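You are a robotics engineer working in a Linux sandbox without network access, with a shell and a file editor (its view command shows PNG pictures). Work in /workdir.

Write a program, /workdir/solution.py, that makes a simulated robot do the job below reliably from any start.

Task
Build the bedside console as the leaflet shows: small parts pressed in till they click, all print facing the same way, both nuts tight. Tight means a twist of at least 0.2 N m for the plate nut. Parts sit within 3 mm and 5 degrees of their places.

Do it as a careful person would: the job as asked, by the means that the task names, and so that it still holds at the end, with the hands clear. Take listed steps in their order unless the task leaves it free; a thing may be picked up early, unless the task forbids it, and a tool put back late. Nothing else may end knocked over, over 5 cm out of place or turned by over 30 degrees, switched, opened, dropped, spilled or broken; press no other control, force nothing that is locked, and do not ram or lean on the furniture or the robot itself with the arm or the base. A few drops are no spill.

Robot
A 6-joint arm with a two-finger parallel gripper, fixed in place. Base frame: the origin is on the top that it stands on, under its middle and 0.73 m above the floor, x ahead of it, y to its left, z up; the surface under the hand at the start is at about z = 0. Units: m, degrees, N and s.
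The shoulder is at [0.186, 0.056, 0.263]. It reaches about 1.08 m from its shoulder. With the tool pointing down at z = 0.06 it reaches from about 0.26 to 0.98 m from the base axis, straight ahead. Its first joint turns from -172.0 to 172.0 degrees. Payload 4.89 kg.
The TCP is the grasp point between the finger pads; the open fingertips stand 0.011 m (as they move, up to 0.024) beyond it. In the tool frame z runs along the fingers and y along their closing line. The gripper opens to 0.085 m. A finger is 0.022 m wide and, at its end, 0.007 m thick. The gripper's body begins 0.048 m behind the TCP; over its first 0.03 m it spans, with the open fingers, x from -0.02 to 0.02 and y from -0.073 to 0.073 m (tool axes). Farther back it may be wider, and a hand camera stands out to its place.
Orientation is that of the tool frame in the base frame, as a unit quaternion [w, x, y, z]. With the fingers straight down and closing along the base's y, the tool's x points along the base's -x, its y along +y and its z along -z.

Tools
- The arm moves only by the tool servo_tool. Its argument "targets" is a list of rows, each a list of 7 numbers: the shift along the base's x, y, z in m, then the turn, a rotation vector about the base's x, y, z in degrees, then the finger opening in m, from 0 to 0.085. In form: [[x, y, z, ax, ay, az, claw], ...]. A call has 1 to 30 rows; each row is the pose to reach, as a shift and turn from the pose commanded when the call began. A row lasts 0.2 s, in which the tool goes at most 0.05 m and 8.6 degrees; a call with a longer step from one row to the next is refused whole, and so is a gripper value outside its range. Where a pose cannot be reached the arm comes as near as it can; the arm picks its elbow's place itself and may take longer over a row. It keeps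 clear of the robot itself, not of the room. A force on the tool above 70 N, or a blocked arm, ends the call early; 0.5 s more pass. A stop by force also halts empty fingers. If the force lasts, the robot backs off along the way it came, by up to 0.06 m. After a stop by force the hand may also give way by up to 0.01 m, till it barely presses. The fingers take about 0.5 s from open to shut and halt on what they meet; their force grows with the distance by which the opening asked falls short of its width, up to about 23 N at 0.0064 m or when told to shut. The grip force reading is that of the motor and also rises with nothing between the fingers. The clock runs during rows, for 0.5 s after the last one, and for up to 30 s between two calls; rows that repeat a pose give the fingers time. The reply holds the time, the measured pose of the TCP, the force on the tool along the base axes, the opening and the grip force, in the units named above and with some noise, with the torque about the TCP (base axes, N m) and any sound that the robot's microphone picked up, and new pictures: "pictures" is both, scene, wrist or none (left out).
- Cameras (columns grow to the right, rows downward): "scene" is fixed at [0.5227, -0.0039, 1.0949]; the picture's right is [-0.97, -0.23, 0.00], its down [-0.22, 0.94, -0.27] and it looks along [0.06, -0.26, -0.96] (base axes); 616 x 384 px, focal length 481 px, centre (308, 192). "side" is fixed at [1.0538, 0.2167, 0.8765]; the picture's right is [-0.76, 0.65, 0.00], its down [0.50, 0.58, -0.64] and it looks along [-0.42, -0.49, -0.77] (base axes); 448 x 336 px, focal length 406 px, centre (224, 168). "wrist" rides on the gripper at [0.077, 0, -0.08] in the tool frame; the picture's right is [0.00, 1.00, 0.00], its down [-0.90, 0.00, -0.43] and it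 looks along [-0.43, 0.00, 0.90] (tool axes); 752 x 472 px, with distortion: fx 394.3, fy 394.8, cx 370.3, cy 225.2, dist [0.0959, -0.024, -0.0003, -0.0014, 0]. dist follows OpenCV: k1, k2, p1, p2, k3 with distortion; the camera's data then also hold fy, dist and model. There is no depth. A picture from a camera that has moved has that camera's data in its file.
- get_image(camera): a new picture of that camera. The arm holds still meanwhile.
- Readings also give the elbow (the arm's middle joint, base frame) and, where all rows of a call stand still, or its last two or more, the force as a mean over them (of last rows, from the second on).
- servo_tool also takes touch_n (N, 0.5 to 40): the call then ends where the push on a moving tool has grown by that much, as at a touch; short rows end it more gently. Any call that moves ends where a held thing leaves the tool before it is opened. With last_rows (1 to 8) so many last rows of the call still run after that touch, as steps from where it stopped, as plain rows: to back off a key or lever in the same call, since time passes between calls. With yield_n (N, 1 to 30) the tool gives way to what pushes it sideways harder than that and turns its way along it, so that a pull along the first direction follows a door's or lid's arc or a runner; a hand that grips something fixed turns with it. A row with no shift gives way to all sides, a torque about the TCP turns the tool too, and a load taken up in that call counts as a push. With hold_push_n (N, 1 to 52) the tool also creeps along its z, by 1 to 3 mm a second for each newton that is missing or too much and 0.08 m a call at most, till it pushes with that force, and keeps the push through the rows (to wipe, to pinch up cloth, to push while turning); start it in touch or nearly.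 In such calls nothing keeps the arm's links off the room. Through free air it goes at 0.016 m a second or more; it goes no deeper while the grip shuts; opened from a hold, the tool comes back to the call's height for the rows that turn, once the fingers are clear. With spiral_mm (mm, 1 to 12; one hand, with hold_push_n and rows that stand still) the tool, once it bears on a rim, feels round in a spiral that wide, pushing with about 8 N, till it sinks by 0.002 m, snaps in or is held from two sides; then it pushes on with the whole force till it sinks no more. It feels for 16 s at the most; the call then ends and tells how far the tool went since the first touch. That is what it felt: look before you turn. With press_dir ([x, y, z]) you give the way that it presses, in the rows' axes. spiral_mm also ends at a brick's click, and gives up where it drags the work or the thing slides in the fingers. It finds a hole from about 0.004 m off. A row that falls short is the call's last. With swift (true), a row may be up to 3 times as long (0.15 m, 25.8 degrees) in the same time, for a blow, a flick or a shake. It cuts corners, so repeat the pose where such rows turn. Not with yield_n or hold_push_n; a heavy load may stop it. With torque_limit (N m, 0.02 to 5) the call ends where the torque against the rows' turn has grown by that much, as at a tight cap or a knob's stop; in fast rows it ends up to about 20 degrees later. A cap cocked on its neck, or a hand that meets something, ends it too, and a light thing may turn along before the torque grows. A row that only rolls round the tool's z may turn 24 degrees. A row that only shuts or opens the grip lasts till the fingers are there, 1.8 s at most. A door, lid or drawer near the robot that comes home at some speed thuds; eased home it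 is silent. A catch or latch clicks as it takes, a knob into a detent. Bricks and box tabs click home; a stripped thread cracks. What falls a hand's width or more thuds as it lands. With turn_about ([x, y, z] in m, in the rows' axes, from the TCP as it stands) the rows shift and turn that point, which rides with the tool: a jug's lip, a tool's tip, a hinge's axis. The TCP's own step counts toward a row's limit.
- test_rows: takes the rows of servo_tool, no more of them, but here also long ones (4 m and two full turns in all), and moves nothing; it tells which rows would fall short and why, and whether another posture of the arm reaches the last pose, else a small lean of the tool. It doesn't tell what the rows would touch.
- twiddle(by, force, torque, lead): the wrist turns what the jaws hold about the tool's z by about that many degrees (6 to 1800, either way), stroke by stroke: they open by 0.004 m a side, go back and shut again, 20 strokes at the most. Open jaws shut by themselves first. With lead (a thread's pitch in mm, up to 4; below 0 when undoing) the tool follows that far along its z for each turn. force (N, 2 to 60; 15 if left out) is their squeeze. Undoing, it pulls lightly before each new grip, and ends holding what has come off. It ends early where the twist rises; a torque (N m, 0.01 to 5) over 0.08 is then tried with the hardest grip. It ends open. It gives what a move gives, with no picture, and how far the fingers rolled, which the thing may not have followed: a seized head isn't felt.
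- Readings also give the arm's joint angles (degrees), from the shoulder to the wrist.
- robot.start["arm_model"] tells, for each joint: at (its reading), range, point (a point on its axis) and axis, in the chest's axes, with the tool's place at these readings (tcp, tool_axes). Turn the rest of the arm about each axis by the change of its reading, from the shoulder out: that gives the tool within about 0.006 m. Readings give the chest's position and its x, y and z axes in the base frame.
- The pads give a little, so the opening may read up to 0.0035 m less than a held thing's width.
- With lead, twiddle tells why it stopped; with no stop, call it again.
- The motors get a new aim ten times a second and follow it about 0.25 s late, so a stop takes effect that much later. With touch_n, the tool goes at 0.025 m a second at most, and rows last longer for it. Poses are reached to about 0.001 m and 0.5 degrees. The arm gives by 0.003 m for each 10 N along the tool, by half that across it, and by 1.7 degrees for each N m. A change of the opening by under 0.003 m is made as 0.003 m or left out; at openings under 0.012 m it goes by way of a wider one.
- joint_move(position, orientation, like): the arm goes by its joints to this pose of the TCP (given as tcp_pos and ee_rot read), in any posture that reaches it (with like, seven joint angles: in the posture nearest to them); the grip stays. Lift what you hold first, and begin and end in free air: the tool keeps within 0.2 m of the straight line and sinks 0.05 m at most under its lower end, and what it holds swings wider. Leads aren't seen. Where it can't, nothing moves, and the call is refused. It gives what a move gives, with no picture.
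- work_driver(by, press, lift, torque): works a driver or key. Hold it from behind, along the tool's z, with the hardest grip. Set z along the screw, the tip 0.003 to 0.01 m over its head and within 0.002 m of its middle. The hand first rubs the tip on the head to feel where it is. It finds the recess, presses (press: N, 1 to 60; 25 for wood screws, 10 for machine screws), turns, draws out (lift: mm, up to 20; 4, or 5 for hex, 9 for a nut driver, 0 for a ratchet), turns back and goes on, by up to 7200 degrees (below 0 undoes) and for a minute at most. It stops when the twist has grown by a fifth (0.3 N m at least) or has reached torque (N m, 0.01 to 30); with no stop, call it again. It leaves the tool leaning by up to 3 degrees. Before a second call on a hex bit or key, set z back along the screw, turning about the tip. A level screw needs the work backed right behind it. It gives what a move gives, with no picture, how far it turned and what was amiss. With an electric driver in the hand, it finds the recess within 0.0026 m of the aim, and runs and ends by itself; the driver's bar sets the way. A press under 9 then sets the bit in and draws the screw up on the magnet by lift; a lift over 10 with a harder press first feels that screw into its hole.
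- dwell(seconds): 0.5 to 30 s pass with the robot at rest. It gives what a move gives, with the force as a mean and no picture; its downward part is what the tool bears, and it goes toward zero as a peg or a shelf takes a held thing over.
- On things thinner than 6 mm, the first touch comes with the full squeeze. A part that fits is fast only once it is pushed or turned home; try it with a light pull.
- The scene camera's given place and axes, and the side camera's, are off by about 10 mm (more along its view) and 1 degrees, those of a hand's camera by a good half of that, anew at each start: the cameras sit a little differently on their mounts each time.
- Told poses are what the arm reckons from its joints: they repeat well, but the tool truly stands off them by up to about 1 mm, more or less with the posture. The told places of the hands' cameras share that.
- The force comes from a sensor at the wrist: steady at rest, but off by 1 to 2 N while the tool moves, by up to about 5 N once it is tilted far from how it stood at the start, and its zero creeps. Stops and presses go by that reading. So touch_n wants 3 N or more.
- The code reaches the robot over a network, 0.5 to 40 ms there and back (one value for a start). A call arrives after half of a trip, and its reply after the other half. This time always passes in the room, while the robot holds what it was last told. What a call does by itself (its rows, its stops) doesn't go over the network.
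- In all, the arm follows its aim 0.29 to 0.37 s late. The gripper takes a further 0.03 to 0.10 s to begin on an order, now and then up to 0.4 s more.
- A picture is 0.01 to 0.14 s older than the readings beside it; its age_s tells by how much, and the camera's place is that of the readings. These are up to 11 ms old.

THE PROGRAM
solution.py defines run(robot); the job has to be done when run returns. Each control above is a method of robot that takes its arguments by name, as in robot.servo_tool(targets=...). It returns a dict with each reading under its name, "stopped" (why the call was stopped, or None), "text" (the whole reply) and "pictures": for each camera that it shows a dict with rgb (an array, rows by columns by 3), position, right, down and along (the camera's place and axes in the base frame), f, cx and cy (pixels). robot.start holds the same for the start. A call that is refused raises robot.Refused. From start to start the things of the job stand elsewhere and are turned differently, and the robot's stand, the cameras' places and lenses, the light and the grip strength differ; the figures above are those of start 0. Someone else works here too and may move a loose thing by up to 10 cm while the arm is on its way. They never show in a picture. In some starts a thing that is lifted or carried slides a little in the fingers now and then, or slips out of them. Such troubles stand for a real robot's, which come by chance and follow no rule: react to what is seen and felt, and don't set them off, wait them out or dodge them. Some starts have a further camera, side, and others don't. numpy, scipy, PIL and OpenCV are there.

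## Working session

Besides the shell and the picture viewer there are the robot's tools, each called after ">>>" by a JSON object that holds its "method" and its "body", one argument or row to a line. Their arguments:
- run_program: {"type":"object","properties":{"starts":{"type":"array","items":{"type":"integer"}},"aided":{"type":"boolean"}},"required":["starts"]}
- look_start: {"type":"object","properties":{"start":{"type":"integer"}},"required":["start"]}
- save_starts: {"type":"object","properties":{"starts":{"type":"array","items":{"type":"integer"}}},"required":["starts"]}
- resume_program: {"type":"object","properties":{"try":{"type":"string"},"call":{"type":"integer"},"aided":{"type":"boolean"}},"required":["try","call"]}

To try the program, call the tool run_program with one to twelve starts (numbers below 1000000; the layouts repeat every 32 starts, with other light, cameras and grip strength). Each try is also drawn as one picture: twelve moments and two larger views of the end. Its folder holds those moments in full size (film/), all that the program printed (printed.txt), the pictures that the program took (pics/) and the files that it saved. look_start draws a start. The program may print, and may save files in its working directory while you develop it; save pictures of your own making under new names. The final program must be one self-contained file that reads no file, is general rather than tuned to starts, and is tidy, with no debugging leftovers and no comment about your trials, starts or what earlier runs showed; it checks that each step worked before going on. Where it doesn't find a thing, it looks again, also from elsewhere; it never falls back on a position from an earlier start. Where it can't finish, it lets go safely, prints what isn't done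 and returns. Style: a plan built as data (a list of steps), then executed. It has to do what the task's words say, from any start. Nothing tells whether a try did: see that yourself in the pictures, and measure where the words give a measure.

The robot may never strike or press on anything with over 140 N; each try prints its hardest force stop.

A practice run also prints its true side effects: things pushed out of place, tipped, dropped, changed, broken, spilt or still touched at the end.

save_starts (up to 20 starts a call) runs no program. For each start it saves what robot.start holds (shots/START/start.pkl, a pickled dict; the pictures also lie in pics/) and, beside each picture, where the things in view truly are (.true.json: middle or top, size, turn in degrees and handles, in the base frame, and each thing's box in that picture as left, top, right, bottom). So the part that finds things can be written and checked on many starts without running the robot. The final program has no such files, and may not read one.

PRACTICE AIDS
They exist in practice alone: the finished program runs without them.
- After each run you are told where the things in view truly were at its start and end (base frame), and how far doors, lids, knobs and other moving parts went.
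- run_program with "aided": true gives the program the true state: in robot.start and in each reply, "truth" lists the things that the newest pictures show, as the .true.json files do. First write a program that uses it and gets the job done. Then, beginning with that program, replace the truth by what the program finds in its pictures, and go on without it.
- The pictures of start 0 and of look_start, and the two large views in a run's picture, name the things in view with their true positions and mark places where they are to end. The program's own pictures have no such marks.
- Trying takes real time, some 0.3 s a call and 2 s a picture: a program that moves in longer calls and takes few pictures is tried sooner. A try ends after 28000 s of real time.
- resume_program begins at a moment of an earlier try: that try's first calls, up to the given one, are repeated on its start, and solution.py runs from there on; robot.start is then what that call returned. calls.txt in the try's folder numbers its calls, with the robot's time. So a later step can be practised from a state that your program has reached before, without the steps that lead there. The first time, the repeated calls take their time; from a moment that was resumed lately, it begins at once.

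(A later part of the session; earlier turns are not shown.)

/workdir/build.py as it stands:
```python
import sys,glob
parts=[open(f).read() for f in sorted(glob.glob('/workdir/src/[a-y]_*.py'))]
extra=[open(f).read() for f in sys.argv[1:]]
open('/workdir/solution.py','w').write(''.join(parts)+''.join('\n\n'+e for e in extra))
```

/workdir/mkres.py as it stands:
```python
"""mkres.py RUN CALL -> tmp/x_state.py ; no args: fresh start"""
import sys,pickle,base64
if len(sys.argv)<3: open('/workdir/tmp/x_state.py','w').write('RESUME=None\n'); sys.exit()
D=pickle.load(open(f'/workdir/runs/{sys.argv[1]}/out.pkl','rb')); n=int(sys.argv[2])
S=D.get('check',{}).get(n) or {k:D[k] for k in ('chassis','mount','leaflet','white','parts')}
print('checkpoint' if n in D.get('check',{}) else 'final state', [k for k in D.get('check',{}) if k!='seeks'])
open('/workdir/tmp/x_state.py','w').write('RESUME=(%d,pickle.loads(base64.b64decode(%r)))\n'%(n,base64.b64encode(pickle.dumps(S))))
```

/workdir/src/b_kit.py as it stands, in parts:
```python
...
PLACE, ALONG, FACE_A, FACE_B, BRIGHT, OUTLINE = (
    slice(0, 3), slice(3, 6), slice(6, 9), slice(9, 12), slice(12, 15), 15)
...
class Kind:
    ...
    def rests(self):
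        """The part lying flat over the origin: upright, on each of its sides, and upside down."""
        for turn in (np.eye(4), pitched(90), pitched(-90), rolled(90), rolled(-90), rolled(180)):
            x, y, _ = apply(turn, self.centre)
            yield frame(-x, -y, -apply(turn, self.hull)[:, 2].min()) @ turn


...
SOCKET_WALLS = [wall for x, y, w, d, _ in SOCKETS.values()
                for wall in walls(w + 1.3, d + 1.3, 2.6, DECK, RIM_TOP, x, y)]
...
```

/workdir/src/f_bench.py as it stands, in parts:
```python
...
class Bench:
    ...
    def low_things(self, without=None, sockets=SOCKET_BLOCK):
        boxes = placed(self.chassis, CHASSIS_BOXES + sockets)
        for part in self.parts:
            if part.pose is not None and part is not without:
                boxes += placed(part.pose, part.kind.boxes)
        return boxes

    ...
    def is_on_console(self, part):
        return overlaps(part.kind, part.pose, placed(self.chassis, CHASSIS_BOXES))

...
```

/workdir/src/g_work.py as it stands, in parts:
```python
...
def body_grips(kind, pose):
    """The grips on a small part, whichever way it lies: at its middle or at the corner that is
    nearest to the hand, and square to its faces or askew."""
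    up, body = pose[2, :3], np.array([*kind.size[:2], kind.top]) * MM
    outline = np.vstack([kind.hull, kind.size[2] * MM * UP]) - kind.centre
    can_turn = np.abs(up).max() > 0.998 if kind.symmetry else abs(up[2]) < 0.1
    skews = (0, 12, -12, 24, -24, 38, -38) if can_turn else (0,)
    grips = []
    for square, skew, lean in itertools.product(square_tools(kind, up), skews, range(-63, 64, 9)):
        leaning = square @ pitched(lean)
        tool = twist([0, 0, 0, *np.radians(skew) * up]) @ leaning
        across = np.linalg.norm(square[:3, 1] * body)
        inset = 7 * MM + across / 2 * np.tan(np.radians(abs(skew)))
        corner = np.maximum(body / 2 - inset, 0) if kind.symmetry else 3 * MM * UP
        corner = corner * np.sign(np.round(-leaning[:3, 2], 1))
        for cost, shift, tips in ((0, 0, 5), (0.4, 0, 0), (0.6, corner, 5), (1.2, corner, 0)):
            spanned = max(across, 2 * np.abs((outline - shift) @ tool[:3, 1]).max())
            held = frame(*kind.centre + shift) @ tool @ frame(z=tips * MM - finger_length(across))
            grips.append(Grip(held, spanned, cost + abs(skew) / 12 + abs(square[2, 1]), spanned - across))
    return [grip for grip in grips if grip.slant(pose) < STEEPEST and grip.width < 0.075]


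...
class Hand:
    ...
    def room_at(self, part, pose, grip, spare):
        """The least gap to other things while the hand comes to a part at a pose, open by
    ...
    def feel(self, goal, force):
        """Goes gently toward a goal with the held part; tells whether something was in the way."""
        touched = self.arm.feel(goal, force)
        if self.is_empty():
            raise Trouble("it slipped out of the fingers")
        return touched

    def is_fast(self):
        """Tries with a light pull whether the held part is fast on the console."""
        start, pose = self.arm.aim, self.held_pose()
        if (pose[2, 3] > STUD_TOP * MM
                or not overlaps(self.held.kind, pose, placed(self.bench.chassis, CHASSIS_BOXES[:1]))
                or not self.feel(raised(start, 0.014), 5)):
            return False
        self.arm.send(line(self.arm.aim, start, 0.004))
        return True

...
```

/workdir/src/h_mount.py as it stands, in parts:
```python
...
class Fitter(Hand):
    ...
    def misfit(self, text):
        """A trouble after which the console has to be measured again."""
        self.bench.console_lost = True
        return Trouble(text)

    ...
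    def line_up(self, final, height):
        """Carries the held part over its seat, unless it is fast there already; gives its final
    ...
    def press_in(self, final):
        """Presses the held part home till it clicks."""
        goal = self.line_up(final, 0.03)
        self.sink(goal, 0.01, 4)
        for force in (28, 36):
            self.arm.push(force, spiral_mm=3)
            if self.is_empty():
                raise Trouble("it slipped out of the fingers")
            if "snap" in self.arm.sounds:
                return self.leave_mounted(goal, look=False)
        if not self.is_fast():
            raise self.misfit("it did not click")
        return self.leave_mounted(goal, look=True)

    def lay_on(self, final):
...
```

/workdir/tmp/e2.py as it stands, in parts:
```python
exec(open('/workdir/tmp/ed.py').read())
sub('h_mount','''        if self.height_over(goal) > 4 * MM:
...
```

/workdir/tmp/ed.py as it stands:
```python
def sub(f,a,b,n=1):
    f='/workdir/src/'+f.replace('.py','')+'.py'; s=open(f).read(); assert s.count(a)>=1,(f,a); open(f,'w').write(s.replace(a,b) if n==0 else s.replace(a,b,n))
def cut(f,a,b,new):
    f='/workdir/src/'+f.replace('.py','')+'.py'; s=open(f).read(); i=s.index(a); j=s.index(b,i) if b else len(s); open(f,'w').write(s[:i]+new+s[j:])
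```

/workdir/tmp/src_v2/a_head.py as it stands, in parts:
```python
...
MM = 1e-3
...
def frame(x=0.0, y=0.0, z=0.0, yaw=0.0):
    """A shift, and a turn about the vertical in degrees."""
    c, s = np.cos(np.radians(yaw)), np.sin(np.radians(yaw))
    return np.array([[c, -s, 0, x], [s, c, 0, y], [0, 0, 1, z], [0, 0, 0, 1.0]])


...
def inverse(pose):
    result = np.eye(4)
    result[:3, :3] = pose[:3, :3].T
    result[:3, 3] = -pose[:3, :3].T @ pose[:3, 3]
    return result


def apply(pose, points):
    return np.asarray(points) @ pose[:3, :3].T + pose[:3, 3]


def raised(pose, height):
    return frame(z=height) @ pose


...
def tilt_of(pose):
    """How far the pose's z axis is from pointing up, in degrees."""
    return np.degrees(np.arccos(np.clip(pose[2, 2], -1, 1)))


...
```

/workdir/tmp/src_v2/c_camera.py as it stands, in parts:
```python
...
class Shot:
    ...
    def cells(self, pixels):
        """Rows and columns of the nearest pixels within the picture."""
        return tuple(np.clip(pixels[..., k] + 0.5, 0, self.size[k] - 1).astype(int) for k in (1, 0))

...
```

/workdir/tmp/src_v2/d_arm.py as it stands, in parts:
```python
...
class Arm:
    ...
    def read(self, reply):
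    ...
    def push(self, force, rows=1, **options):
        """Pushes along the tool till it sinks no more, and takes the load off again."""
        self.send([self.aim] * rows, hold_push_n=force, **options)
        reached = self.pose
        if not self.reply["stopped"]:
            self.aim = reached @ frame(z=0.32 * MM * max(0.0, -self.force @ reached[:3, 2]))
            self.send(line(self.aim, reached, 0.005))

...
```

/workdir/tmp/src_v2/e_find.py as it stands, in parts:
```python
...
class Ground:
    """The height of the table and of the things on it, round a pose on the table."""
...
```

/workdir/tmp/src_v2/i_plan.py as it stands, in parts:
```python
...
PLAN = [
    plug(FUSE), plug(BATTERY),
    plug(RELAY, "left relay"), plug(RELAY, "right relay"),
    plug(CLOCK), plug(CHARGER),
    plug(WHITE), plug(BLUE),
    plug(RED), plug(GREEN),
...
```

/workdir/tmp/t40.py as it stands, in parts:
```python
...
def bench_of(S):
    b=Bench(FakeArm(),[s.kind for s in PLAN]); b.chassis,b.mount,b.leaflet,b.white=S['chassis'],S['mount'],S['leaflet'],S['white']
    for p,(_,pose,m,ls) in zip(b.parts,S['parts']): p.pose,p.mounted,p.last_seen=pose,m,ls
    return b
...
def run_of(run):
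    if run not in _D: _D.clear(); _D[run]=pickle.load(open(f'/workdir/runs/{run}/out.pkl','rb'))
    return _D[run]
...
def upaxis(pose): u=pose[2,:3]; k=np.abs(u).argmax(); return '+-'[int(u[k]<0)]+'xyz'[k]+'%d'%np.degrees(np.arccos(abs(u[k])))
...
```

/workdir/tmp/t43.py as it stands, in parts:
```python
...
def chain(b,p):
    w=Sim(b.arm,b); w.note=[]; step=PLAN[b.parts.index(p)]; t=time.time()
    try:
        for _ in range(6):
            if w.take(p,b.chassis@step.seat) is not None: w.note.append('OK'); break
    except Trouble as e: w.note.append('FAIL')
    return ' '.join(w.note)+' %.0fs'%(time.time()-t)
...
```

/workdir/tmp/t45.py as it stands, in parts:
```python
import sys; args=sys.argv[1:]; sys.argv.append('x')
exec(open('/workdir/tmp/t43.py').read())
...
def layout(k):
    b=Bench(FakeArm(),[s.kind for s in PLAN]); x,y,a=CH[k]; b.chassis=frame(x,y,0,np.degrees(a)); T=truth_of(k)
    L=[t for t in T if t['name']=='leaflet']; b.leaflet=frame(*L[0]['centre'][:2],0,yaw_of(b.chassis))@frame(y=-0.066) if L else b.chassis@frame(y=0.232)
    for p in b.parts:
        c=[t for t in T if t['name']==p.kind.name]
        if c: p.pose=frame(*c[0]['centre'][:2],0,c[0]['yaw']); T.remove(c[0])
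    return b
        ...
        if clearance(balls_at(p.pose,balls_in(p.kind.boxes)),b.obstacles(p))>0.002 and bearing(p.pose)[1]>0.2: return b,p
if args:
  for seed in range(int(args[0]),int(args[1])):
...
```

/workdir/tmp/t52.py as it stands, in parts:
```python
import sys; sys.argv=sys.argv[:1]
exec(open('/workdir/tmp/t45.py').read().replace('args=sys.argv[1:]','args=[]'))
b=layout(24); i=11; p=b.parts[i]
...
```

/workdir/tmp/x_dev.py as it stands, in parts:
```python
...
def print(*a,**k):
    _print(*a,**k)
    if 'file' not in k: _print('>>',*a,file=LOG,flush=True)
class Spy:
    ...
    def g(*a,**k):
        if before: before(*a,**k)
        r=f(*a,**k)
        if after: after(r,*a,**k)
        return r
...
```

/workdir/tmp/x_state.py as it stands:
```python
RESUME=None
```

```bash
cd /workdir; cat > tmp/e1.py <<'E'
exec(open('/workdir/tmp/ed.py').read())
sub('g_work','''                or not self.feel(raised(start, 0.014), 5)):
            return False''','''                or not all(self.feel(raised(self.arm.aim, 0.014), 5) for _ in range(2))):
            return False''')
sub('g_work','Tries with a light pull whether','Tries with two light pulls whether')
sub('h_mount','goal = self.line_up(final, 0.03)','goal = self.line_up(final, 0.045)')
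sub('h_mount','''            raise self.misfit("it did not click")
''','''            raise self.misfit("it did not click")
        self.arm.push(36)
''')
E
python3 tmp/e1.py; cat tmp/t40.py | head -30; cat > tmp/t53.py <<'E'
import sys; args=sys.argv[1:]; sys.argv=sys.argv[:1]
exec(open('/workdir/tmp/t45.py').read().replace('args=sys.argv[1:]','a2=[]').replace('if args:','if 0:'))
def top_case(seed):
    rng=np.random.default_rng(seed); b=layout(int(rng.integers(32))); i=int(rng.choice([0,1,2,3,4,5,6,7,8,9,10,13,14,15])); p=b.parts[i]
    for s,q in list(zip(PLAN,b.parts))[:i]: q.pose,q.mounted=b.chassis@s.seat,True
    k=p.kind; g=Ground(b.chassis,b.low_things(p,SOCKET_WALLS)); rests=list(k.rests())
    while True:
        x0=np.array([PLAN[i].x*MM+rng.normal(0,.04),rng.uniform(-.055,.055)])
        if abs(x0[0])<.135: break
    pose=b.chassis@frame(*x0,0.1,rng.uniform(0,360))@rests[int(rng.choice([0,0,1,2,3,4,5]))]
    hull=np.vstack([k.hull,k.skin[:,PLACE]])
    def down(P):
        pts=hull@P[:,:3,:3].transpose(0,2,1)+P[:,None,:3,3]; c=g.cells(pts); P[:,2,3]-=(pts[...,2]-g.heights[c[...,1],c[...,0]]).min(1); return P
    pose=down(pose[None])[0]
    for it in range(40):
        P=np.repeat(pose[None],30,0); c=apply(pose,k.centre); R=Rotation.from_rotvec(rng.normal(0,0.04,(30,3))).as_matrix(); R[0]=np.eye(3)
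        sh=rng.normal(0,0.0004,(30,3)); sh[0]=0
        P[:,:3,:3]=R@P[:,:3,:3]; P[:,:3,3]=c+sh-P[:,:3,:3]@k.centre; P=down(P)
        e=(P[:,:3,:3]@k.centre+P[:,:3,3])[:,2]+0.3*np.linalg.norm(sh,axis=1); pose=P[e.argmin()]
    p.pose=pose; return b,p
if args:
  n=f=0
  for seed in range(int(args[0]),int(args[1])):
    b,p=top_case(seed); at=p.pose; c=chain(b,p); n+=1; f+='OK' not in c
    if 'OK' not in c: print(seed,p.kind.name,upaxis(at),round(tilt_of(at)),(apply(inverse(b.chassis)@at,p.kind.centre)*1e3).round(),c,flush=True)
  print('n',n,'fail',f)
E
(timeout 560 python3 tmp/t53.py 0 60 > tmp/o1.txt 2>&1 &  timeout 560 python3 tmp/t53.py 60 120 > tmp/o2.txt 2>&1; wait); cat tmp/o1.txt tmp/o2.txt
```

```text
exec(open('/workdir/dev.py').read())
class FakeArm:
    width=0.085
    def can_reach(s,p): return True
def bench_of(S):
    b=Bench(FakeArm(),[s.kind for s in PLAN]); b.chassis,b.mount,b.leaflet,b.white=S['chassis'],S['mount'],S['leaflet'],S['white']
    for p,(_,pose,m,ls) in zip(b.parts,S['parts']): p.pose,p.mounted,p.last_seen=pose,m,ls
    return b
_D={}
def run_of(run):
    if run not in _D: _D.clear(); _D[run]=pickle.load(open(f'/workdir/runs/{run}/out.pkl','rb'))
    return _D[run]
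def shots_of(run,tag,mount):
    out=[]
    for r in run_of(run)['out']:
        if r['tag']==tag:
            q=dict(r); q['pictures']={k:dict(p,rgb=cv2.imdecode(p['rgb'],1)) for k,p in r['pictures'].items()}; s=mkshot(q,mount); s.n=r['n']; s.truth=r.get('truth',[]); out.append(s)
    return out
def seek_of(run,n):
    D=run_of(run); tag=max((t for t in D['check']['seeks'] if int(t.split('seek')[1])<n),key=lambda t:int(t.split('seek')[1]))
    near,S=D['check']['seeks'][tag]; b=bench_of(S); return b,KINDS[tag.split(' seek')[0]],near,shots_of(run,tag,b.mount)
def upaxis(pose): u=pose[2,:3]; k=np.abs(u).argmax(); return '+-'[int(u[k]<0)]+'xyz'[k]+'%d'%np.degrees(np.arccos(abs(u[k])))
if __name__=='__main__':
  ims=[]
  for n in (1127,1162):
    b,kind,near,shots=seek_of('027_start27',n); close=shots[3:]; ground=Ground(frame(*near[:2,3],b.chassis[2,3]),b.low_things()); cover=b.cover()
    wide=[examine(kind,g,shots[:3],b.white,cover,FREE) for g in likely_poses(kind,near,0.045,shots[:3],b.white,ground)]; best=max(wide,key=lambda s:s.weight)
    F=[examine(kind,g,close,b.white,cover,FREE) for g in likely_poses(kind,best.pose,0.01,close,b.white,ground)]; F.sort(key=lambda s:-s.weight)
    print(n,[(upaxis(s.pose),round(yaw_of(s.pose)),round(s.merit,2),round(s.weight),round(ground.gap(kind,s.pose[None])[0]*1e3,1)) for s in F])
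    ims.append(np.hstack([overlay(s,kind.edges,F[0].pose,scale=2,half=70) for s in close]))
n 60 fail 0
n 60 fail 0
```

```bash
cd /workdir; cat > tmp/t54.py <<'E'
import sys; sys.argv=sys.argv[:1]
exec(open('/workdir/tmp/t53.py').read().replace('args=sys.argv[1:]','a3=[]',1).replace('if args:\n  n=f','if 0:\n  n=f'))
for seed in range(8):
    b,p=top_case(seed); at=p.pose; print(seed,p.kind.name,upaxis(at),round(tilt_of(at)),(apply(inverse(b.chassis)@at,p.kind.centre)*1e3).round(),chain(b,p))
D=run_of('034_start55')
for n in (524,547,570):
    S=D['check'][n]; b=bench_of(S); p=b.parts[9]; p.pose=p.last_seen; at=p.pose
    print(n,upaxis(at),(apply(inverse(b.chassis)@at,p.kind.centre)*1e3).round(),b.is_on_console(p))
    w=Sim(b.arm,b); G=body_grips(p.kind,p.pose); print(len(G),sorted([round(w.room_at(p,p.pose,g,0.006)*1e3,1) for g in G])[-8:])
    print(chain(b,p))
E
python3 tmp/t54.py
```

```text
0 red switch +z5 6 [-34. -51.  40.] witch 6/16 ->+z0@0 witch 0/16 OK 1s
1 blue switch +z8 8 [-32. -40.  40.] witch 5/16 ->+z0@6 witch 0/16 OK 1s
2 relay -x4 94 [64. 34. 49.] relay 54/16 ->+z0@40 relay 0/16 OK 1s
3 block battery +z0 0 [-90.  33.  33.] ttery 0/16 OK 0s
4 plate nut +x3 90 [120.  52.  58.] e nut 45/16 ->+z0@45 e nut 0/16 OK 4s
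5 dimmer cap -z0 180 [ 1.  2. 75.] r cap 54/16 ->+y0@36 r cap 45/16 ->+z0@45 r cap 0/16 OK 7s
6 blue switch +x0 90 [  6. -14.  35.] witch 45/16 ->+z0@45 witch 0/16 OK 5s
7 red switch +z11 12 [-17.  30.  68.] witch 10/16 ->+z0@2 witch 0/16 OK 1s
524 +x19 [-1. -7. 34.] True
240 [np.float64(-4.1), np.float64(-4.1), np.float64(-3.8), np.float64(-3.8), np.float64(-3.7), np.float64(-3.7), np.float64(-2.6), np.float64(-2.6)]
FAIL 0s
547 +x19 [-1. -7. 34.] True
240 [np.float64(-4.2), np.float64(-4.2), np.float64(-3.9), np.float64(-3.9), np.float64(-3.8), np.float64(-3.8), np.float64(-2.6), np.float64(-2.6)]
FAIL 0s
570 +x19 [-1. -7. 34.] True
240 [np.float64(-4.1), np.float64(-4.1), np.float64(-3.8), np.float64(-3.8), np.float64(-3.8), np.float64(-3.8), np.float64(-2.8), np.float64(-2.8)]
FAIL 0s
```

```bash
cd /workdir; python3 - <<'E'
exec(open('/workdir/tmp/ed.py').read())
sub('g_work','np.abs(up).max() > 0.998 if kind.symmetry else abs(up[2]) < 0.1','np.abs(up).max() > 0.9 if kind.symmetry else abs(up[2]) < 0.1')
E
python3 tmp/t54.py; python3 tmp/t43.py 2>&1 | head -30
```

```text
0 red switch +z5 6 [-34. -51.  40.] witch 6/16 ->+z0@0 witch 0/16 OK 4s
1 blue switch +z8 8 [-32. -40.  40.] witch 5/16 ->+z0@6 witch 0/16 OK 4s
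2 relay -x4 94 [64. 34. 49.] relay 54/16 ->+z0@40 relay 0/16 OK 5s
3 block battery +z0 0 [-90.  33.  33.] ttery 0/16 OK 0s
4 plate nut +x3 90 [120.  52.  58.] e nut 45/16 ->+z0@45 e nut 0/16 OK 4s
5 dimmer cap -z0 180 [ 1.  2. 75.] r cap 54/16 ->+y0@36 r cap 45/16 ->+z0@45 r cap 0/16 OK 7s
6 blue switch +x0 90 [  6. -14.  35.] witch 45/16 ->+z0@45 witch 0/16 OK 5s
7 red switch +z11 12 [-17.  30.  68.] witch 10/16 ->+z0@2 witch 0/16 OK 4s
524 +x19 [-1. -7. 34.] True
1680 [np.float64(4.4), np.float64(4.4), np.float64(4.4), np.float64(4.4), np.float64(4.6), np.float64(4.6), np.float64(4.6), np.float64(4.6)]
witch 7/16K ->+x0@23 witch 45/16 ->+z0@45 witch 0/16 OK 5s
547 +x19 [-1. -7. 34.] True
1680 [np.float64(4.3), np.float64(4.3), np.float64(4.3), np.float64(4.3), np.float64(4.7), np.float64(4.7), np.float64(4.7), np.float64(4.7)]
witch 8/16K ->+x0@23 witch 45/16 ->+z0@45 witch 0/16 OK 6s
570 +x19 [-1. -7. 34.] True
1680 [np.float64(4.4), np.float64(4.4), np.float64(4.4), np.float64(4.4), np.float64(4.6), np.float64(4.6), np.float64(4.6), np.float64(4.6)]
witch 7/16K ->+x0@22 witch 45/16 ->+z0@45 witch 0/16 OK 5s
027_start2 290 block battery +x0 [-153.55  112.68   23.  ] ttery 0/16 ->+x0@0 ttery 45/16 ->+z0@45 ttery 0/16 OK 5s
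027_start2 1466 blue switch -x0 [-24.24 104.22  11.  ] witch 0/16 ->-x0@0 witch 36/16 ->+z0@54 witch 0/16 OK 5s
027_start27 284 block battery +x0 [-322.23 -183.4    23.  ] ttery 0/16 ->+x0@0 ttery 45/16 ->+z0@45 ttery 0/16 OK 5s
027_start27 2137 plate nut +x30 [  6.24 121.82  13.82] e nut 0/16 ->+x0@30 e nut 36/16 ->+z0@54 e nut 0/16 OK 6s
027_start2 2475 plate nut +z0 [  8.03 127.29   0.  ] e nut 0/16 OK 0s
032_start38 883 plate nut +x0 [170.08 -42.1   13.  ] e nut 9/16K ->+x0@9 e nut 45/16 ->+z0@45 e nut 0/16 OK 4s
fuse [4, 12, 12, 2, 2, 22]
block battery [4, 9, 9, 9, 9, 46]
relay [4, 12, 12, 12, 12, 46]
clock module [4, 14, 14, 14, 14, 58]
charging module [4, 14, 14, 14, 14, 52]
dimmer module [4, 14, 14, 14, 14, 56]
white switch [4, 14, 14, 14, 14, 52]
blue switch [4, 14, 14, 14, 14, 52]
red switch [4, 14, 14, 14, 14, 52]
green switch [4, 14, 14, 14, 14, 52]
dimmer cap [18, 9, 9, 9, 9, 128]
plate nut [18, 9, 9, 9, 9, 112]
```

```bash
cd /workdir; python3 - <<'E'
exec(open('/workdir/tmp/ed.py').read())
sub('g_work','''    can_turn = np.abs(up).max() > 0.998 if kind.symmetry else abs(up[2]) < 0.1
    skews = (0, 12, -12, 24, -24, 38, -38) if can_turn else (0,)
'''.replace('0.998','0.9'),'''    skews = (0, 12, -12, 24, -24, 38, -38) if kind.symmetry or abs(up[2]) < 0.1 else (0,)
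''')
E
python3 mkres.py 034_start55 524; python3 build.py tmp/x_dev.py tmp/x_state.py
```

```text
checkpoint [78, 110, 155, 170, 198, 216, 255, 294, 312, 329, 346, 390, 412, 435, 457, 501, 524, 547, 570, 593, 616, 639, 662, 685, 708, 731, 754, 777, 800, 816, 833, 871, 910, 955, 986, 1031, 1074, 1114, 1145, 1190, 1221, 1262, 1293, 1334, 1366, 1408, 1440, 1483, 1509, 1560, 1579, 1690, 1721, 1778, 1826, 1873, 1921, 1969, 2017, 2066, 2117, 2175, 2215, 2253, 2295, 2343]
```

>>> {"method": "resume_program", "body": {
  "try": "034_start55",
  "call": 524,
  "aided": true
}}

```text
start 55: the program ran to its end; ended at 1737 s after 418 calls; force stops 0; side effects: none; picture: runs/036_start55/film.png
truly, at the start (base frame, m): teak surround middle [0.882, -0.358, 0.013], turned -83.0 degrees; face plate middle [0.324, -0.329, 0.012], turned -90.0 degrees; block battery middle [0.763, -0.155, 0.009], turned 133.0 degrees; relay middle [0.575, -0.477, 0.012], turned 57.0 degrees; relay middle [0.346, -0.55, 0.012], turned -42.0 degrees; fuse middle [1.018, -0.313, 0.012], turned -155.0 degrees; clock module middle [0.683, -0.461, 0.018], turned 60.0 degrees; charging module middle [0.527, -0.449, 0.018], turned -22.0 degrees; dimmer module middle [0.458, -0.215, 0.022], turned -45.0 degrees; white switch middle [0.663, -0.013, 0.019], turned 84.0 degrees; blue switch middle [0.552, -0.179, 0.019], turned -56.0 degrees; red switch middle [0.459, -0.092, 0.019], turned 50.0 degrees; green switch middle [0.58, -0.118, 0.019], turned -91.0 degrees; dimmer cap middle [0.623, -0.212, 0.009], turned -37.0 degrees; plate nut middle [0.181, -0.242, 0.01], turned 19.0 degrees; plate nut middle [0.207, -0.354, 0.01], turned 81.0 degrees
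truly, at the end (base frame, m): teak surround middle [0.6, -0.329, 0.029], turned 0.0 degrees; face plate middle [0.599, -0.329, 0.054], turned -180.0 degrees; block battery middle [0.588, -0.364, 0.025], turned -179.0 degrees; relay middle [0.514, -0.365, 0.028], turned 1.0 degrees; relay middle [0.543, -0.365, 0.028], turned 1.0 degrees; fuse middle [0.499, -0.297, 0.027], turned -180.0 degrees; clock module middle [0.683, -0.364, 0.034], turned -180.0 degrees; charging module middle [0.632, -0.364, 0.034], turned -179.0 degrees; dimmer module middle [0.545, -0.297, 0.038], turned -89.0 degrees; white switch middle [0.7, -0.296, 0.035], turned -179.0 degrees; blue switch middle [0.664, -0.296, 0.035], turned -179.0 degrees; red switch middle [0.628, -0.296, 0.035], turned -179.0 degrees; green switch middle [0.592, -0.296, 0.035], turned -179.0 degrees; dimmer cap middle [0.546, -0.297, 0.059], turned -39.0 degrees; plate nut middle [0.472, -0.33, 0.055], turned -44.0 degrees; plate nut middle [0.726, -0.329, 0.055], turned 119.0 degrees
green switch: things are not where they were
green switch: things are not where they were
DONE
calls 942 1737.2 564
```

```bash
cd /workdir; python3 mkres.py; python3 build.py tmp/x_dev.py tmp/x_state.py
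```

```text
(no output)
```

>>> {"method": "run_program", "body": {
  "starts": [78,84,87,88,89,92,93,38],
  "aided": true
}}

```text
start 78: the program ran to its end; ended at 1143 s after 597 calls; force stops 0; side effects: none; picture: runs/037_start78/film.png
truly, at the start (base frame, m): teak surround middle [0.857, -0.343, 0.013], turned -87.0 degrees; face plate middle [0.343, -0.334, 0.012], turned -96.0 degrees; block battery middle [0.843, -0.148, 0.009], turned -116.0 degrees; relay middle [0.483, -0.474, 0.012], turned 111.0 degrees; relay middle [0.355, -0.579, 0.012], turned -91.0 degrees; fuse middle [0.728, -0.179, 0.012], turned -41.0 degrees; clock module middle [0.652, -0.494, 0.018], turned -175.0 degrees; charging module middle [0.565, -0.443, 0.018], turned -8.0 degrees; dimmer module middle [0.487, -0.021, 0.022], turned 178.0 degrees; white switch middle [0.488, -0.221, 0.019], turned -135.0 degrees; blue switch middle [1.0, -0.305, 0.019], turned -90.0 degrees; red switch middle [0.51, -0.119, 0.019], turned -156.0 degrees; green switch middle [0.663, -0.173, 0.019], turned 119.0 degrees; dimmer cap middle [0.775, -0.135, 0.009], turned 100.0 degrees; plate nut middle [0.156, -0.331, 0.01], turned 5.0 degrees; plate nut middle [0.155, -0.469, 0.01], turned -110.0 degrees
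truly, at the end (base frame, m): teak surround middle [0.6, -0.328, 0.029], turned 0.0 degrees; face plate middle [0.6, -0.328, 0.054], turned 180.0 degrees; block battery middle [0.588, -0.363, 0.025], turned 180.0 degrees; relay middle [0.515, -0.363, 0.028], turned -180.0 degrees; relay middle [0.544, -0.363, 0.028], turned 0.0 degrees; fuse middle [0.5, -0.295, 0.027], turned 0.0 degrees; clock module middle [0.683, -0.364, 0.034], turned -179.0 degrees; charging module middle [0.632, -0.364, 0.034], turned -180.0 degrees; dimmer module middle [0.546, -0.295, 0.038], turned 91.0 degrees; white switch middle [0.701, -0.296, 0.035], turned 180.0 degrees; blue switch middle [0.665, -0.296, 0.035], turned 180.0 degrees; red switch middle [0.629, -0.296, 0.035], turned 180.0 degrees; green switch middle [0.593, -0.295, 0.035], turned -180.0 degrees; dimmer cap middle [0.546, -0.295, 0.059], turned 98.0 degrees; plate nut middle [0.727, -0.329, 0.055], turned -144.0 degrees; plate nut middle [0.473, -0.328, 0.055], turned 156.0 degrees
relay: the fingers did not close on it as they should
teak surround: it does not go down on its seat
DONE
calls 597 1143.4 1129

start 84: the program ran to its end; ended at 1038 s after 560 calls; force stops 0; side effects: none; picture: runs/037_start84/film.png
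truly, at the start (base frame, m): teak surround middle [0.912, -0.285, 0.013], turned -90.0 degrees; face plate middle [0.342, -0.29, 0.012], turned -97.0 degrees; block battery middle [1.022, -0.159, 0.009], turned 65.0 degrees; relay middle [0.48, -0.424, 0.012], turned -129.0 degrees; relay middle [0.53, -0.392, 0.012], turned 3.0 degrees; fuse middle [1.016, -0.351, 0.012], turned 107.0 degrees; clock module middle [0.758, -0.401, 0.018], turned -44.0 degrees; charging module middle [0.614, -0.424, 0.018], turned -42.0 degrees; dimmer module middle [0.547, -0.139, 0.022], turned 116.0 degrees; white switch middle [0.754, -0.156, 0.019], turned -116.0 degrees; blue switch middle [0.684, -0.14, 0.019], turned -131.0 degrees; red switch middle [0.685, -0.015, 0.019], turned -7.0 degrees; green switch middle [0.745, -0.085, 0.019], turned 72.0 degrees; dimmer cap middle [0.615, -0.051, 0.009], turned -114.0 degrees; plate nut middle [0.203, -0.304, 0.01], turned -85.0 degrees; plate nut middle [0.42, -0.047, 0.01], turned 108.0 degrees
truly, at the end (base frame, m): teak surround middle [0.649, -0.279, 0.029], turned 0.0 degrees; face plate middle [0.649, -0.279, 0.054], turned -180.0 degrees; block battery middle [0.637, -0.314, 0.025], turned -180.0 degrees; relay middle [0.593, -0.314, 0.028], turned -180.0 degrees; relay middle [0.564, -0.314, 0.028], turned 0.0 degrees; fuse middle [0.549, -0.246, 0.027], turned -179.0 degrees; clock module middle [0.732, -0.314, 0.034], turned 180.0 degrees; charging module middle [0.681, -0.314, 0.034], turned 180.0 degrees; dimmer module middle [0.595, -0.246, 0.038], turned 91.0 degrees; white switch middle [0.75, -0.246, 0.035], turned -180.0 degrees; blue switch middle [0.714, -0.246, 0.035], turned -180.0 degrees; red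 switch middle [0.678, -0.246, 0.035], turned 180.0 degrees; green switch middle [0.642, -0.246, 0.035], turned -180.0 degrees; dimmer cap middle [0.595, -0.246, 0.059], turned -113.0 degrees; plate nut middle [0.522, -0.279, 0.055], turned 45.0 degrees; plate nut middle [0.776, -0.279, 0.055], turned 27.0 degrees
relay: the fingers did not close on it as they should
DONE
calls 560 1037.9 978

start 87: the program ran to its end; ended at 1166 s after 634 calls; force stops 0; side effects: none; picture: runs/037_start87/film.png
truly, at the start (base frame, m): teak surround middle [0.882, -0.358, 0.013], turned -83.0 degrees; face plate middle [0.324, -0.329, 0.012], turned -90.0 degrees; block battery middle [0.763, -0.155, 0.009], turned 133.0 degrees; relay middle [0.575, -0.477, 0.012], turned 57.0 degrees; relay middle [0.346, -0.55, 0.012], turned -42.0 degrees; fuse middle [1.018, -0.313, 0.012], turned -155.0 degrees; clock module middle [0.683, -0.461, 0.018], turned 60.0 degrees; charging module middle [0.527, -0.449, 0.018], turned -22.0 degrees; dimmer module middle [0.458, -0.215, 0.022], turned -45.0 degrees; white switch middle [0.663, -0.013, 0.019], turned 84.0 degrees; blue switch middle [0.552, -0.179, 0.019], turned -56.0 degrees; red switch middle [0.459, -0.092, 0.019], turned 50.0 degrees; green switch middle [0.58, -0.118, 0.019], turned -91.0 degrees; dimmer cap middle [0.623, -0.212, 0.009], turned -37.0 degrees; plate nut middle [0.181, -0.242, 0.01], turned 19.0 degrees; plate nut middle [0.207, -0.354, 0.01], turned 81.0 degrees
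truly, at the end (base frame, m): teak surround middle [0.599, -0.329, 0.029], turned 0.0 degrees; face plate middle [0.599, -0.329, 0.054], turned -180.0 degrees; block battery middle [0.587, -0.364, 0.025], turned 180.0 degrees; relay middle [0.514, -0.364, 0.028], turned 0.0 degrees; relay middle [0.543, -0.364, 0.028], turned 0.0 degrees; fuse middle [0.499, -0.296, 0.027], turned -180.0 degrees; clock module middle [0.682, -0.365, 0.034], turned 180.0 degrees; charging module middle [0.631, -0.365, 0.034], turned 180.0 degrees; dimmer module middle [0.545, -0.296, 0.038], turned -90.0 degrees; white switch middle [0.7, -0.297, 0.035], turned 180.0 degrees; blue switch middle [0.664, -0.297, 0.035], turned -180.0 degrees; red switch middle [0.628, -0.297, 0.035], turned -180.0 degrees; green switch middle [0.592, -0.296, 0.035], turned -180.0 degrees; dimmer cap middle [0.545, -0.296, 0.059], turned -36.0 degrees; plate nut middle [0.472, -0.329, 0.055], turned 130.0 degrees; plate nut middle [0.726, -0.33, 0.055], turned 145.0 degrees
plate nut: stopped in row 6: the held thing left the tool; the commanded pose is now the measured one
plate nut: things are not where they were
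DONE
calls 634 1166.1 1128

start 88: the program ran to its end; ended at 1296 s after 680 calls; force stops 0; side effects: none; picture: runs/037_start88/film.png
truly, at the start (base frame, m): teak surround middle [0.792, 0.278, 0.013], turned -47.0 degrees; face plate middle [0.417, -0.054, 0.012], turned -46.0 degrees; block battery middle [0.94, 0.329, 0.009], turned 99.0 degrees; relay middle [0.584, -0.033, 0.012], turned -167.0 degrees; relay middle [0.673, -0.017, 0.012], turned -11.0 degrees; fuse middle [0.571, 0.419, 0.012], turned -52.0 degrees; clock module middle [0.702, 0.051, 0.018], turned -136.0 degrees; charging module middle [0.477, 0.203, 0.018], turned 171.0 degrees; dimmer module middle [0.306, 0.208, 0.022], turned -103.0 degrees; white switch middle [0.875, 0.412, 0.019], turned 66.0 degrees; blue switch middle [0.504, 0.346, 0.019], turned -128.0 degrees; red switch middle [0.537, 0.241, 0.019], turned -126.0 degrees; green switch middle [0.564, 0.306, 0.019], turned 67.0 degrees; dimmer cap middle [0.422, 0.253, 0.009], turned -137.0 degrees; plate nut middle [0.357, -0.14, 0.01], turned 29.0 degrees; plate nut middle [0.294, -0.162, 0.01], turned -78.0 degrees
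truly, at the end (base frame, m): teak surround middle [0.587, 0.12, 0.029], turned -135.0 degrees; face plate middle [0.587, 0.121, 0.054], turned -135.0 degrees; block battery middle [0.603, 0.087, 0.025], turned -134.0 degrees; relay middle [0.551, 0.035, 0.028], turned -135.0 degrees; relay middle [0.572, 0.056, 0.028], turned 45.0 degrees; fuse middle [0.493, 0.073, 0.027], turned -135.0 degrees; clock module middle [0.671, 0.154, 0.034], turned -135.0 degrees; charging module middle [0.634, 0.118, 0.034], turned -134.0 degrees; dimmer module middle [0.525, 0.105, 0.038], turned -135.0 degrees; white switch middle [0.635, 0.215, 0.035], turned -135.0 degrees; blue switch middle [0.61, 0.189, 0.035], turned -136.0 degrees; red switch middle [0.584, 0.164, 0.035], turned -135.0 degrees; green switch middle [0.559, 0.139, 0.035], turned -135.0 degrees; dimmer cap middle [0.525, 0.105, 0.059], turned -149.0 degrees; plate nut middle [0.497, 0.031, 0.055], turned -49.0 degrees; plate nut middle [0.677, 0.21, 0.055], turned -123.0 degrees
clock module: stopped in row 6: the held thing left the tool; the commanded pose is now the measured one
white switch: stopped in row 9: the held thing left the tool; the commanded pose is now the measured one
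DONE
calls 680 1295.8 1230

start 89: the program ran to its end; ended at 1077 s after 550 calls; force stops 0; side effects: none; picture: runs/037_start89/film.png
truly, at the start (base frame, m): teak surround middle [0.787, -0.239, 0.013], turned -90.0 degrees; face plate middle [0.275, -0.163, 0.012], turned -85.0 degrees; block battery middle [0.868, -0.032, 0.009], turned -25.0 degrees; relay middle [0.433, -0.343, 0.012], turned 36.0 degrees; relay middle [0.592, -0.132, 0.012], turned 48.0 degrees; fuse middle [0.803, 0.014, 0.012], turned 114.0 degrees; clock module middle [0.664, -0.361, 0.018], turned -15.0 degrees; charging module middle [0.542, -0.371, 0.018], turned 147.0 degrees; dimmer module middle [0.493, -0.038, 0.022], turned -139.0 degrees; white switch middle [0.743, 0.014, 0.019], turned 63.0 degrees; blue switch middle [0.654, -0.078, 0.019], turned 71.0 degrees; red switch middle [0.562, -0.081, 0.019], turned -100.0 degrees; green switch middle [0.63, 0.019, 0.019], turned -94.0 degrees; dimmer cap middle [0.407, -0.09, 0.009], turned 88.0 degrees; plate nut middle [0.17, -0.372, 0.01], turned -32.0 degrees; plate nut middle [0.272, -0.364, 0.01], turned -151.0 degrees
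truly, at the end (base frame, m): teak surround middle [0.551, -0.228, 0.029], turned 180.0 degrees; face plate middle [0.551, -0.228, 0.054], turned -180.0 degrees; block battery middle [0.539, -0.263, 0.025], turned -180.0 degrees; relay middle [0.495, -0.263, 0.028], turned 0.0 degrees; relay middle [0.466, -0.263, 0.028], turned 0.0 degrees; fuse middle [0.451, -0.195, 0.027], turned 0.0 degrees; clock module middle [0.634, -0.263, 0.034], turned 180.0 degrees; charging module middle [0.583, -0.263, 0.034], turned -180.0 degrees; dimmer module middle [0.497, -0.195, 0.038], turned -180.0 degrees; white switch middle [0.652, -0.195, 0.035], turned -180.0 degrees; blue switch middle [0.616, -0.195, 0.035], turned -180.0 degrees; red switch middle [0.58, -0.195, 0.035], turned -180.0 degrees; green switch middle [0.544, -0.195, 0.035], turned 180.0 degrees; dimmer cap middle [0.497, -0.195, 0.059], turned 84.0 degrees; plate nut middle [0.424, -0.228, 0.055], turned -89.0 degrees; plate nut middle [0.678, -0.228, 0.055], turned -111.0 degrees
face plate: the fingers did not close on it as they should
DONE
calls 550 1077.1 1015

start 92: the program ran to its end; ended at 1064 s after 550 calls; force stops 0; side effects: none; picture: runs/037_start92/film.png
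truly, at the start (base frame, m): teak surround middle [0.812, -0.235, 0.013], turned -90.0 degrees; face plate middle [0.299, -0.23, 0.012], turned -86.0 degrees; block battery middle [0.943, -0.077, 0.009], turned -41.0 degrees; relay middle [0.278, -0.427, 0.012], turned -149.0 degrees; relay middle [0.546, -0.371, 0.012], turned -2.0 degrees; fuse middle [0.97, -0.178, 0.012], turned 177.0 degrees; clock module middle [0.684, -0.379, 0.018], turned 21.0 degrees; charging module middle [0.458, -0.042, 0.018], turned -172.0 degrees; dimmer module middle [0.421, -0.351, 0.022], turned 133.0 degrees; white switch middle [0.411, 0.019, 0.019], turned 92.0 degrees; blue switch middle [0.599, -0.102, 0.019], turned 152.0 degrees; red switch middle [0.726, -0.045, 0.019], turned -71.0 degrees; green switch middle [0.599, 0.035, 0.019], turned 172.0 degrees; dimmer cap middle [0.489, -0.115, 0.009], turned 36.0 degrees; plate nut middle [0.174, -0.218, 0.01], turned -115.0 degrees; plate nut middle [0.152, -0.281, 0.01], turned 83.0 degrees
truly, at the end (base frame, m): teak surround middle [0.549, -0.231, 0.029], turned 180.0 degrees; face plate middle [0.549, -0.231, 0.054], turned 180.0 degrees; block battery middle [0.537, -0.266, 0.025], turned 180.0 degrees; relay middle [0.493, -0.266, 0.028], turned 180.0 degrees; relay middle [0.464, -0.265, 0.028], turned 1.0 degrees; fuse middle [0.45, -0.197, 0.027], turned 180.0 degrees; clock module middle [0.632, -0.266, 0.034], turned 180.0 degrees; charging module middle [0.581, -0.266, 0.034], turned 180.0 degrees; dimmer module middle [0.496, -0.198, 0.038], turned 90.0 degrees; white switch middle [0.651, -0.198, 0.035], turned 180.0 degrees; blue switch middle [0.615, -0.198, 0.035], turned 179.0 degrees; red switch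 middle [0.579, -0.198, 0.035], turned -180.0 degrees; green switch middle [0.543, -0.198, 0.035], turned 180.0 degrees; dimmer cap middle [0.496, -0.198, 0.059], turned 40.0 degrees; plate nut middle [0.677, -0.231, 0.055], turned 103.0 degrees; plate nut middle [0.423, -0.23, 0.055], turned -9.0 degrees
DONE
calls 550 1063.9 969

start 93: the program ran to its end; ended at 1501 s after 846 calls; force stops 0; side effects: none; picture: runs/037_start93/film.png
truly, at the start (base frame, m): teak surround middle [0.816, -0.342, 0.013], turned -92.0 degrees; face plate middle [0.286, -0.354, 0.012], turned -90.0 degrees; block battery middle [0.931, -0.215, 0.009], turned -176.0 degrees; relay middle [0.405, -0.469, 0.012], turned -83.0 degrees; relay middle [0.528, -0.448, 0.012], turned 96.0 degrees; fuse middle [0.949, -0.466, 0.012], turned -24.0 degrees; clock module middle [0.637, -0.496, 0.018], turned -179.0 degrees; charging module middle [0.663, -0.433, 0.018], turned -177.0 degrees; dimmer module middle [0.631, -0.146, 0.022], turned -145.0 degrees; white switch middle [0.525, -0.096, 0.019], turned 7.0 degrees; blue switch middle [0.981, -0.33, 0.019], turned -132.0 degrees; red switch middle [0.766, -0.154, 0.019], turned -126.0 degrees; green switch middle [0.439, -0.148, 0.019], turned -103.0 degrees; dimmer cap middle [0.289, -0.122, 0.009], turned -51.0 degrees; plate nut middle [0.124, -0.276, 0.01], turned 34.0 degrees; plate nut middle [0.158, -0.356, 0.01], turned 175.0 degrees
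truly, at the end (base frame, m): teak surround middle [0.548, -0.328, 0.029], turned 178.0 degrees; face plate middle [0.549, -0.328, 0.054], turned 178.0 degrees; block battery middle [0.536, -0.363, 0.025], turned 178.0 degrees; relay middle [0.492, -0.361, 0.028], turned -2.0 degrees; relay middle [0.463, -0.36, 0.028], turned 178.0 degrees; fuse middle [0.45, -0.292, 0.027], turned -2.0 degrees; clock module middle [0.631, -0.366, 0.034], turned 178.0 degrees; charging module middle [0.58, -0.364, 0.034], turned 178.0 degrees; dimmer module middle [0.496, -0.293, 0.038], turned 178.0 degrees; white switch middle [0.651, -0.298, 0.035], turned 178.0 degrees; blue switch middle [0.615, -0.297, 0.035], turned 179.0 degrees; red switch middle [0.579, -0.296, 0.035], turned 178.0 degrees; green switch middle [0.543, -0.295, 0.035], turned 179.0 degrees; dimmer cap middle [0.496, -0.293, 0.059], turned -54.0 degrees; plate nut middle [0.676, -0.332, 0.055], turned -127.0 degrees; plate nut middle [0.422, -0.324, 0.055], turned -90.0 degrees
clock module: it does not lie on its seat
green switch: stopped in row 7: the held thing left the tool; the commanded pose is now the measured one
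DONE
calls 846 1501.2 1561

start 38: the program ran to its end; ended at 1440 s after 749 calls; force stops 0; side effects: none; picture: runs/037_start38/film.png
truly, at the start (base frame, m): teak surround middle [0.696, -0.308, 0.013], turned -85.0 degrees; face plate middle [0.201, -0.215, 0.012], turned -91.0 degrees; block battery middle [0.843, -0.337, 0.009], turned -108.0 degrees; relay middle [0.48, -0.432, 0.012], turned -37.0 degrees; relay middle [0.27, -0.401, 0.012], turned 168.0 degrees; fuse middle [0.841, -0.104, 0.012], turned 119.0 degrees; clock module middle [0.558, -0.433, 0.018], turned 30.0 degrees; charging module middle [0.339, -0.393, 0.018], turned 100.0 degrees; dimmer module middle [0.485, -0.163, 0.022], turned -93.0 degrees; white switch middle [0.482, -0.021, 0.019], turned 14.0 degrees; blue switch middle [0.679, -0.028, 0.019], turned -90.0 degrees; red switch middle [0.537, -0.072, 0.019], turned 111.0 degrees; green switch middle [0.836, -0.186, 0.019], turned 129.0 degrees; plate nut middle [0.14, -0.402, 0.01], turned -162.0 degrees; plate nut middle [0.087, -0.535, 0.01], turned 73.0 degrees
truly, at the end (base frame, m): teak surround middle [0.45, -0.279, 0.029], turned 180.0 degrees; face plate middle [0.45, -0.279, 0.054], turned -180.0 degrees; block battery middle [0.437, -0.314, 0.025], turned -179.0 degrees; relay middle [0.393, -0.314, 0.028], turned 0.0 degrees; relay middle [0.364, -0.314, 0.028], turned -179.0 degrees; fuse middle [0.349, -0.246, 0.027], turned -180.0 degrees; clock module middle [0.532, -0.314, 0.034], turned 180.0 degrees; charging module middle [0.481, -0.314, 0.034], turned -180.0 degrees; dimmer module middle [0.395, -0.246, 0.038], turned 180.0 degrees; white switch middle [0.55,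 -0.246, 0.035], turned -179.0 degrees; blue switch middle [0.514, -0.246, 0.035], turned -179.0 degrees; red switch middle [0.478, -0.246, 0.035], turned -179.0 degrees; green switch middle [0.442, -0.246, 0.035], turned 180.0 degrees; dimmer cap middle [0.395, -0.246, 0.059], turned -100.0 degrees; plate nut middle [0.322, -0.279, 0.055], turned 114.0 degrees; plate nut middle [0.576, -0.279, 0.055], turned -72.0 degrees
fuse: stopped in row 22: the held thing left the tool; the commanded pose is now the measured one
fuse: stopped in row 6: the held thing left the tool; the commanded pose is now the measured one
relay: the fingers did not close on it as they should
DONE
calls 749 1440.0 1478
```

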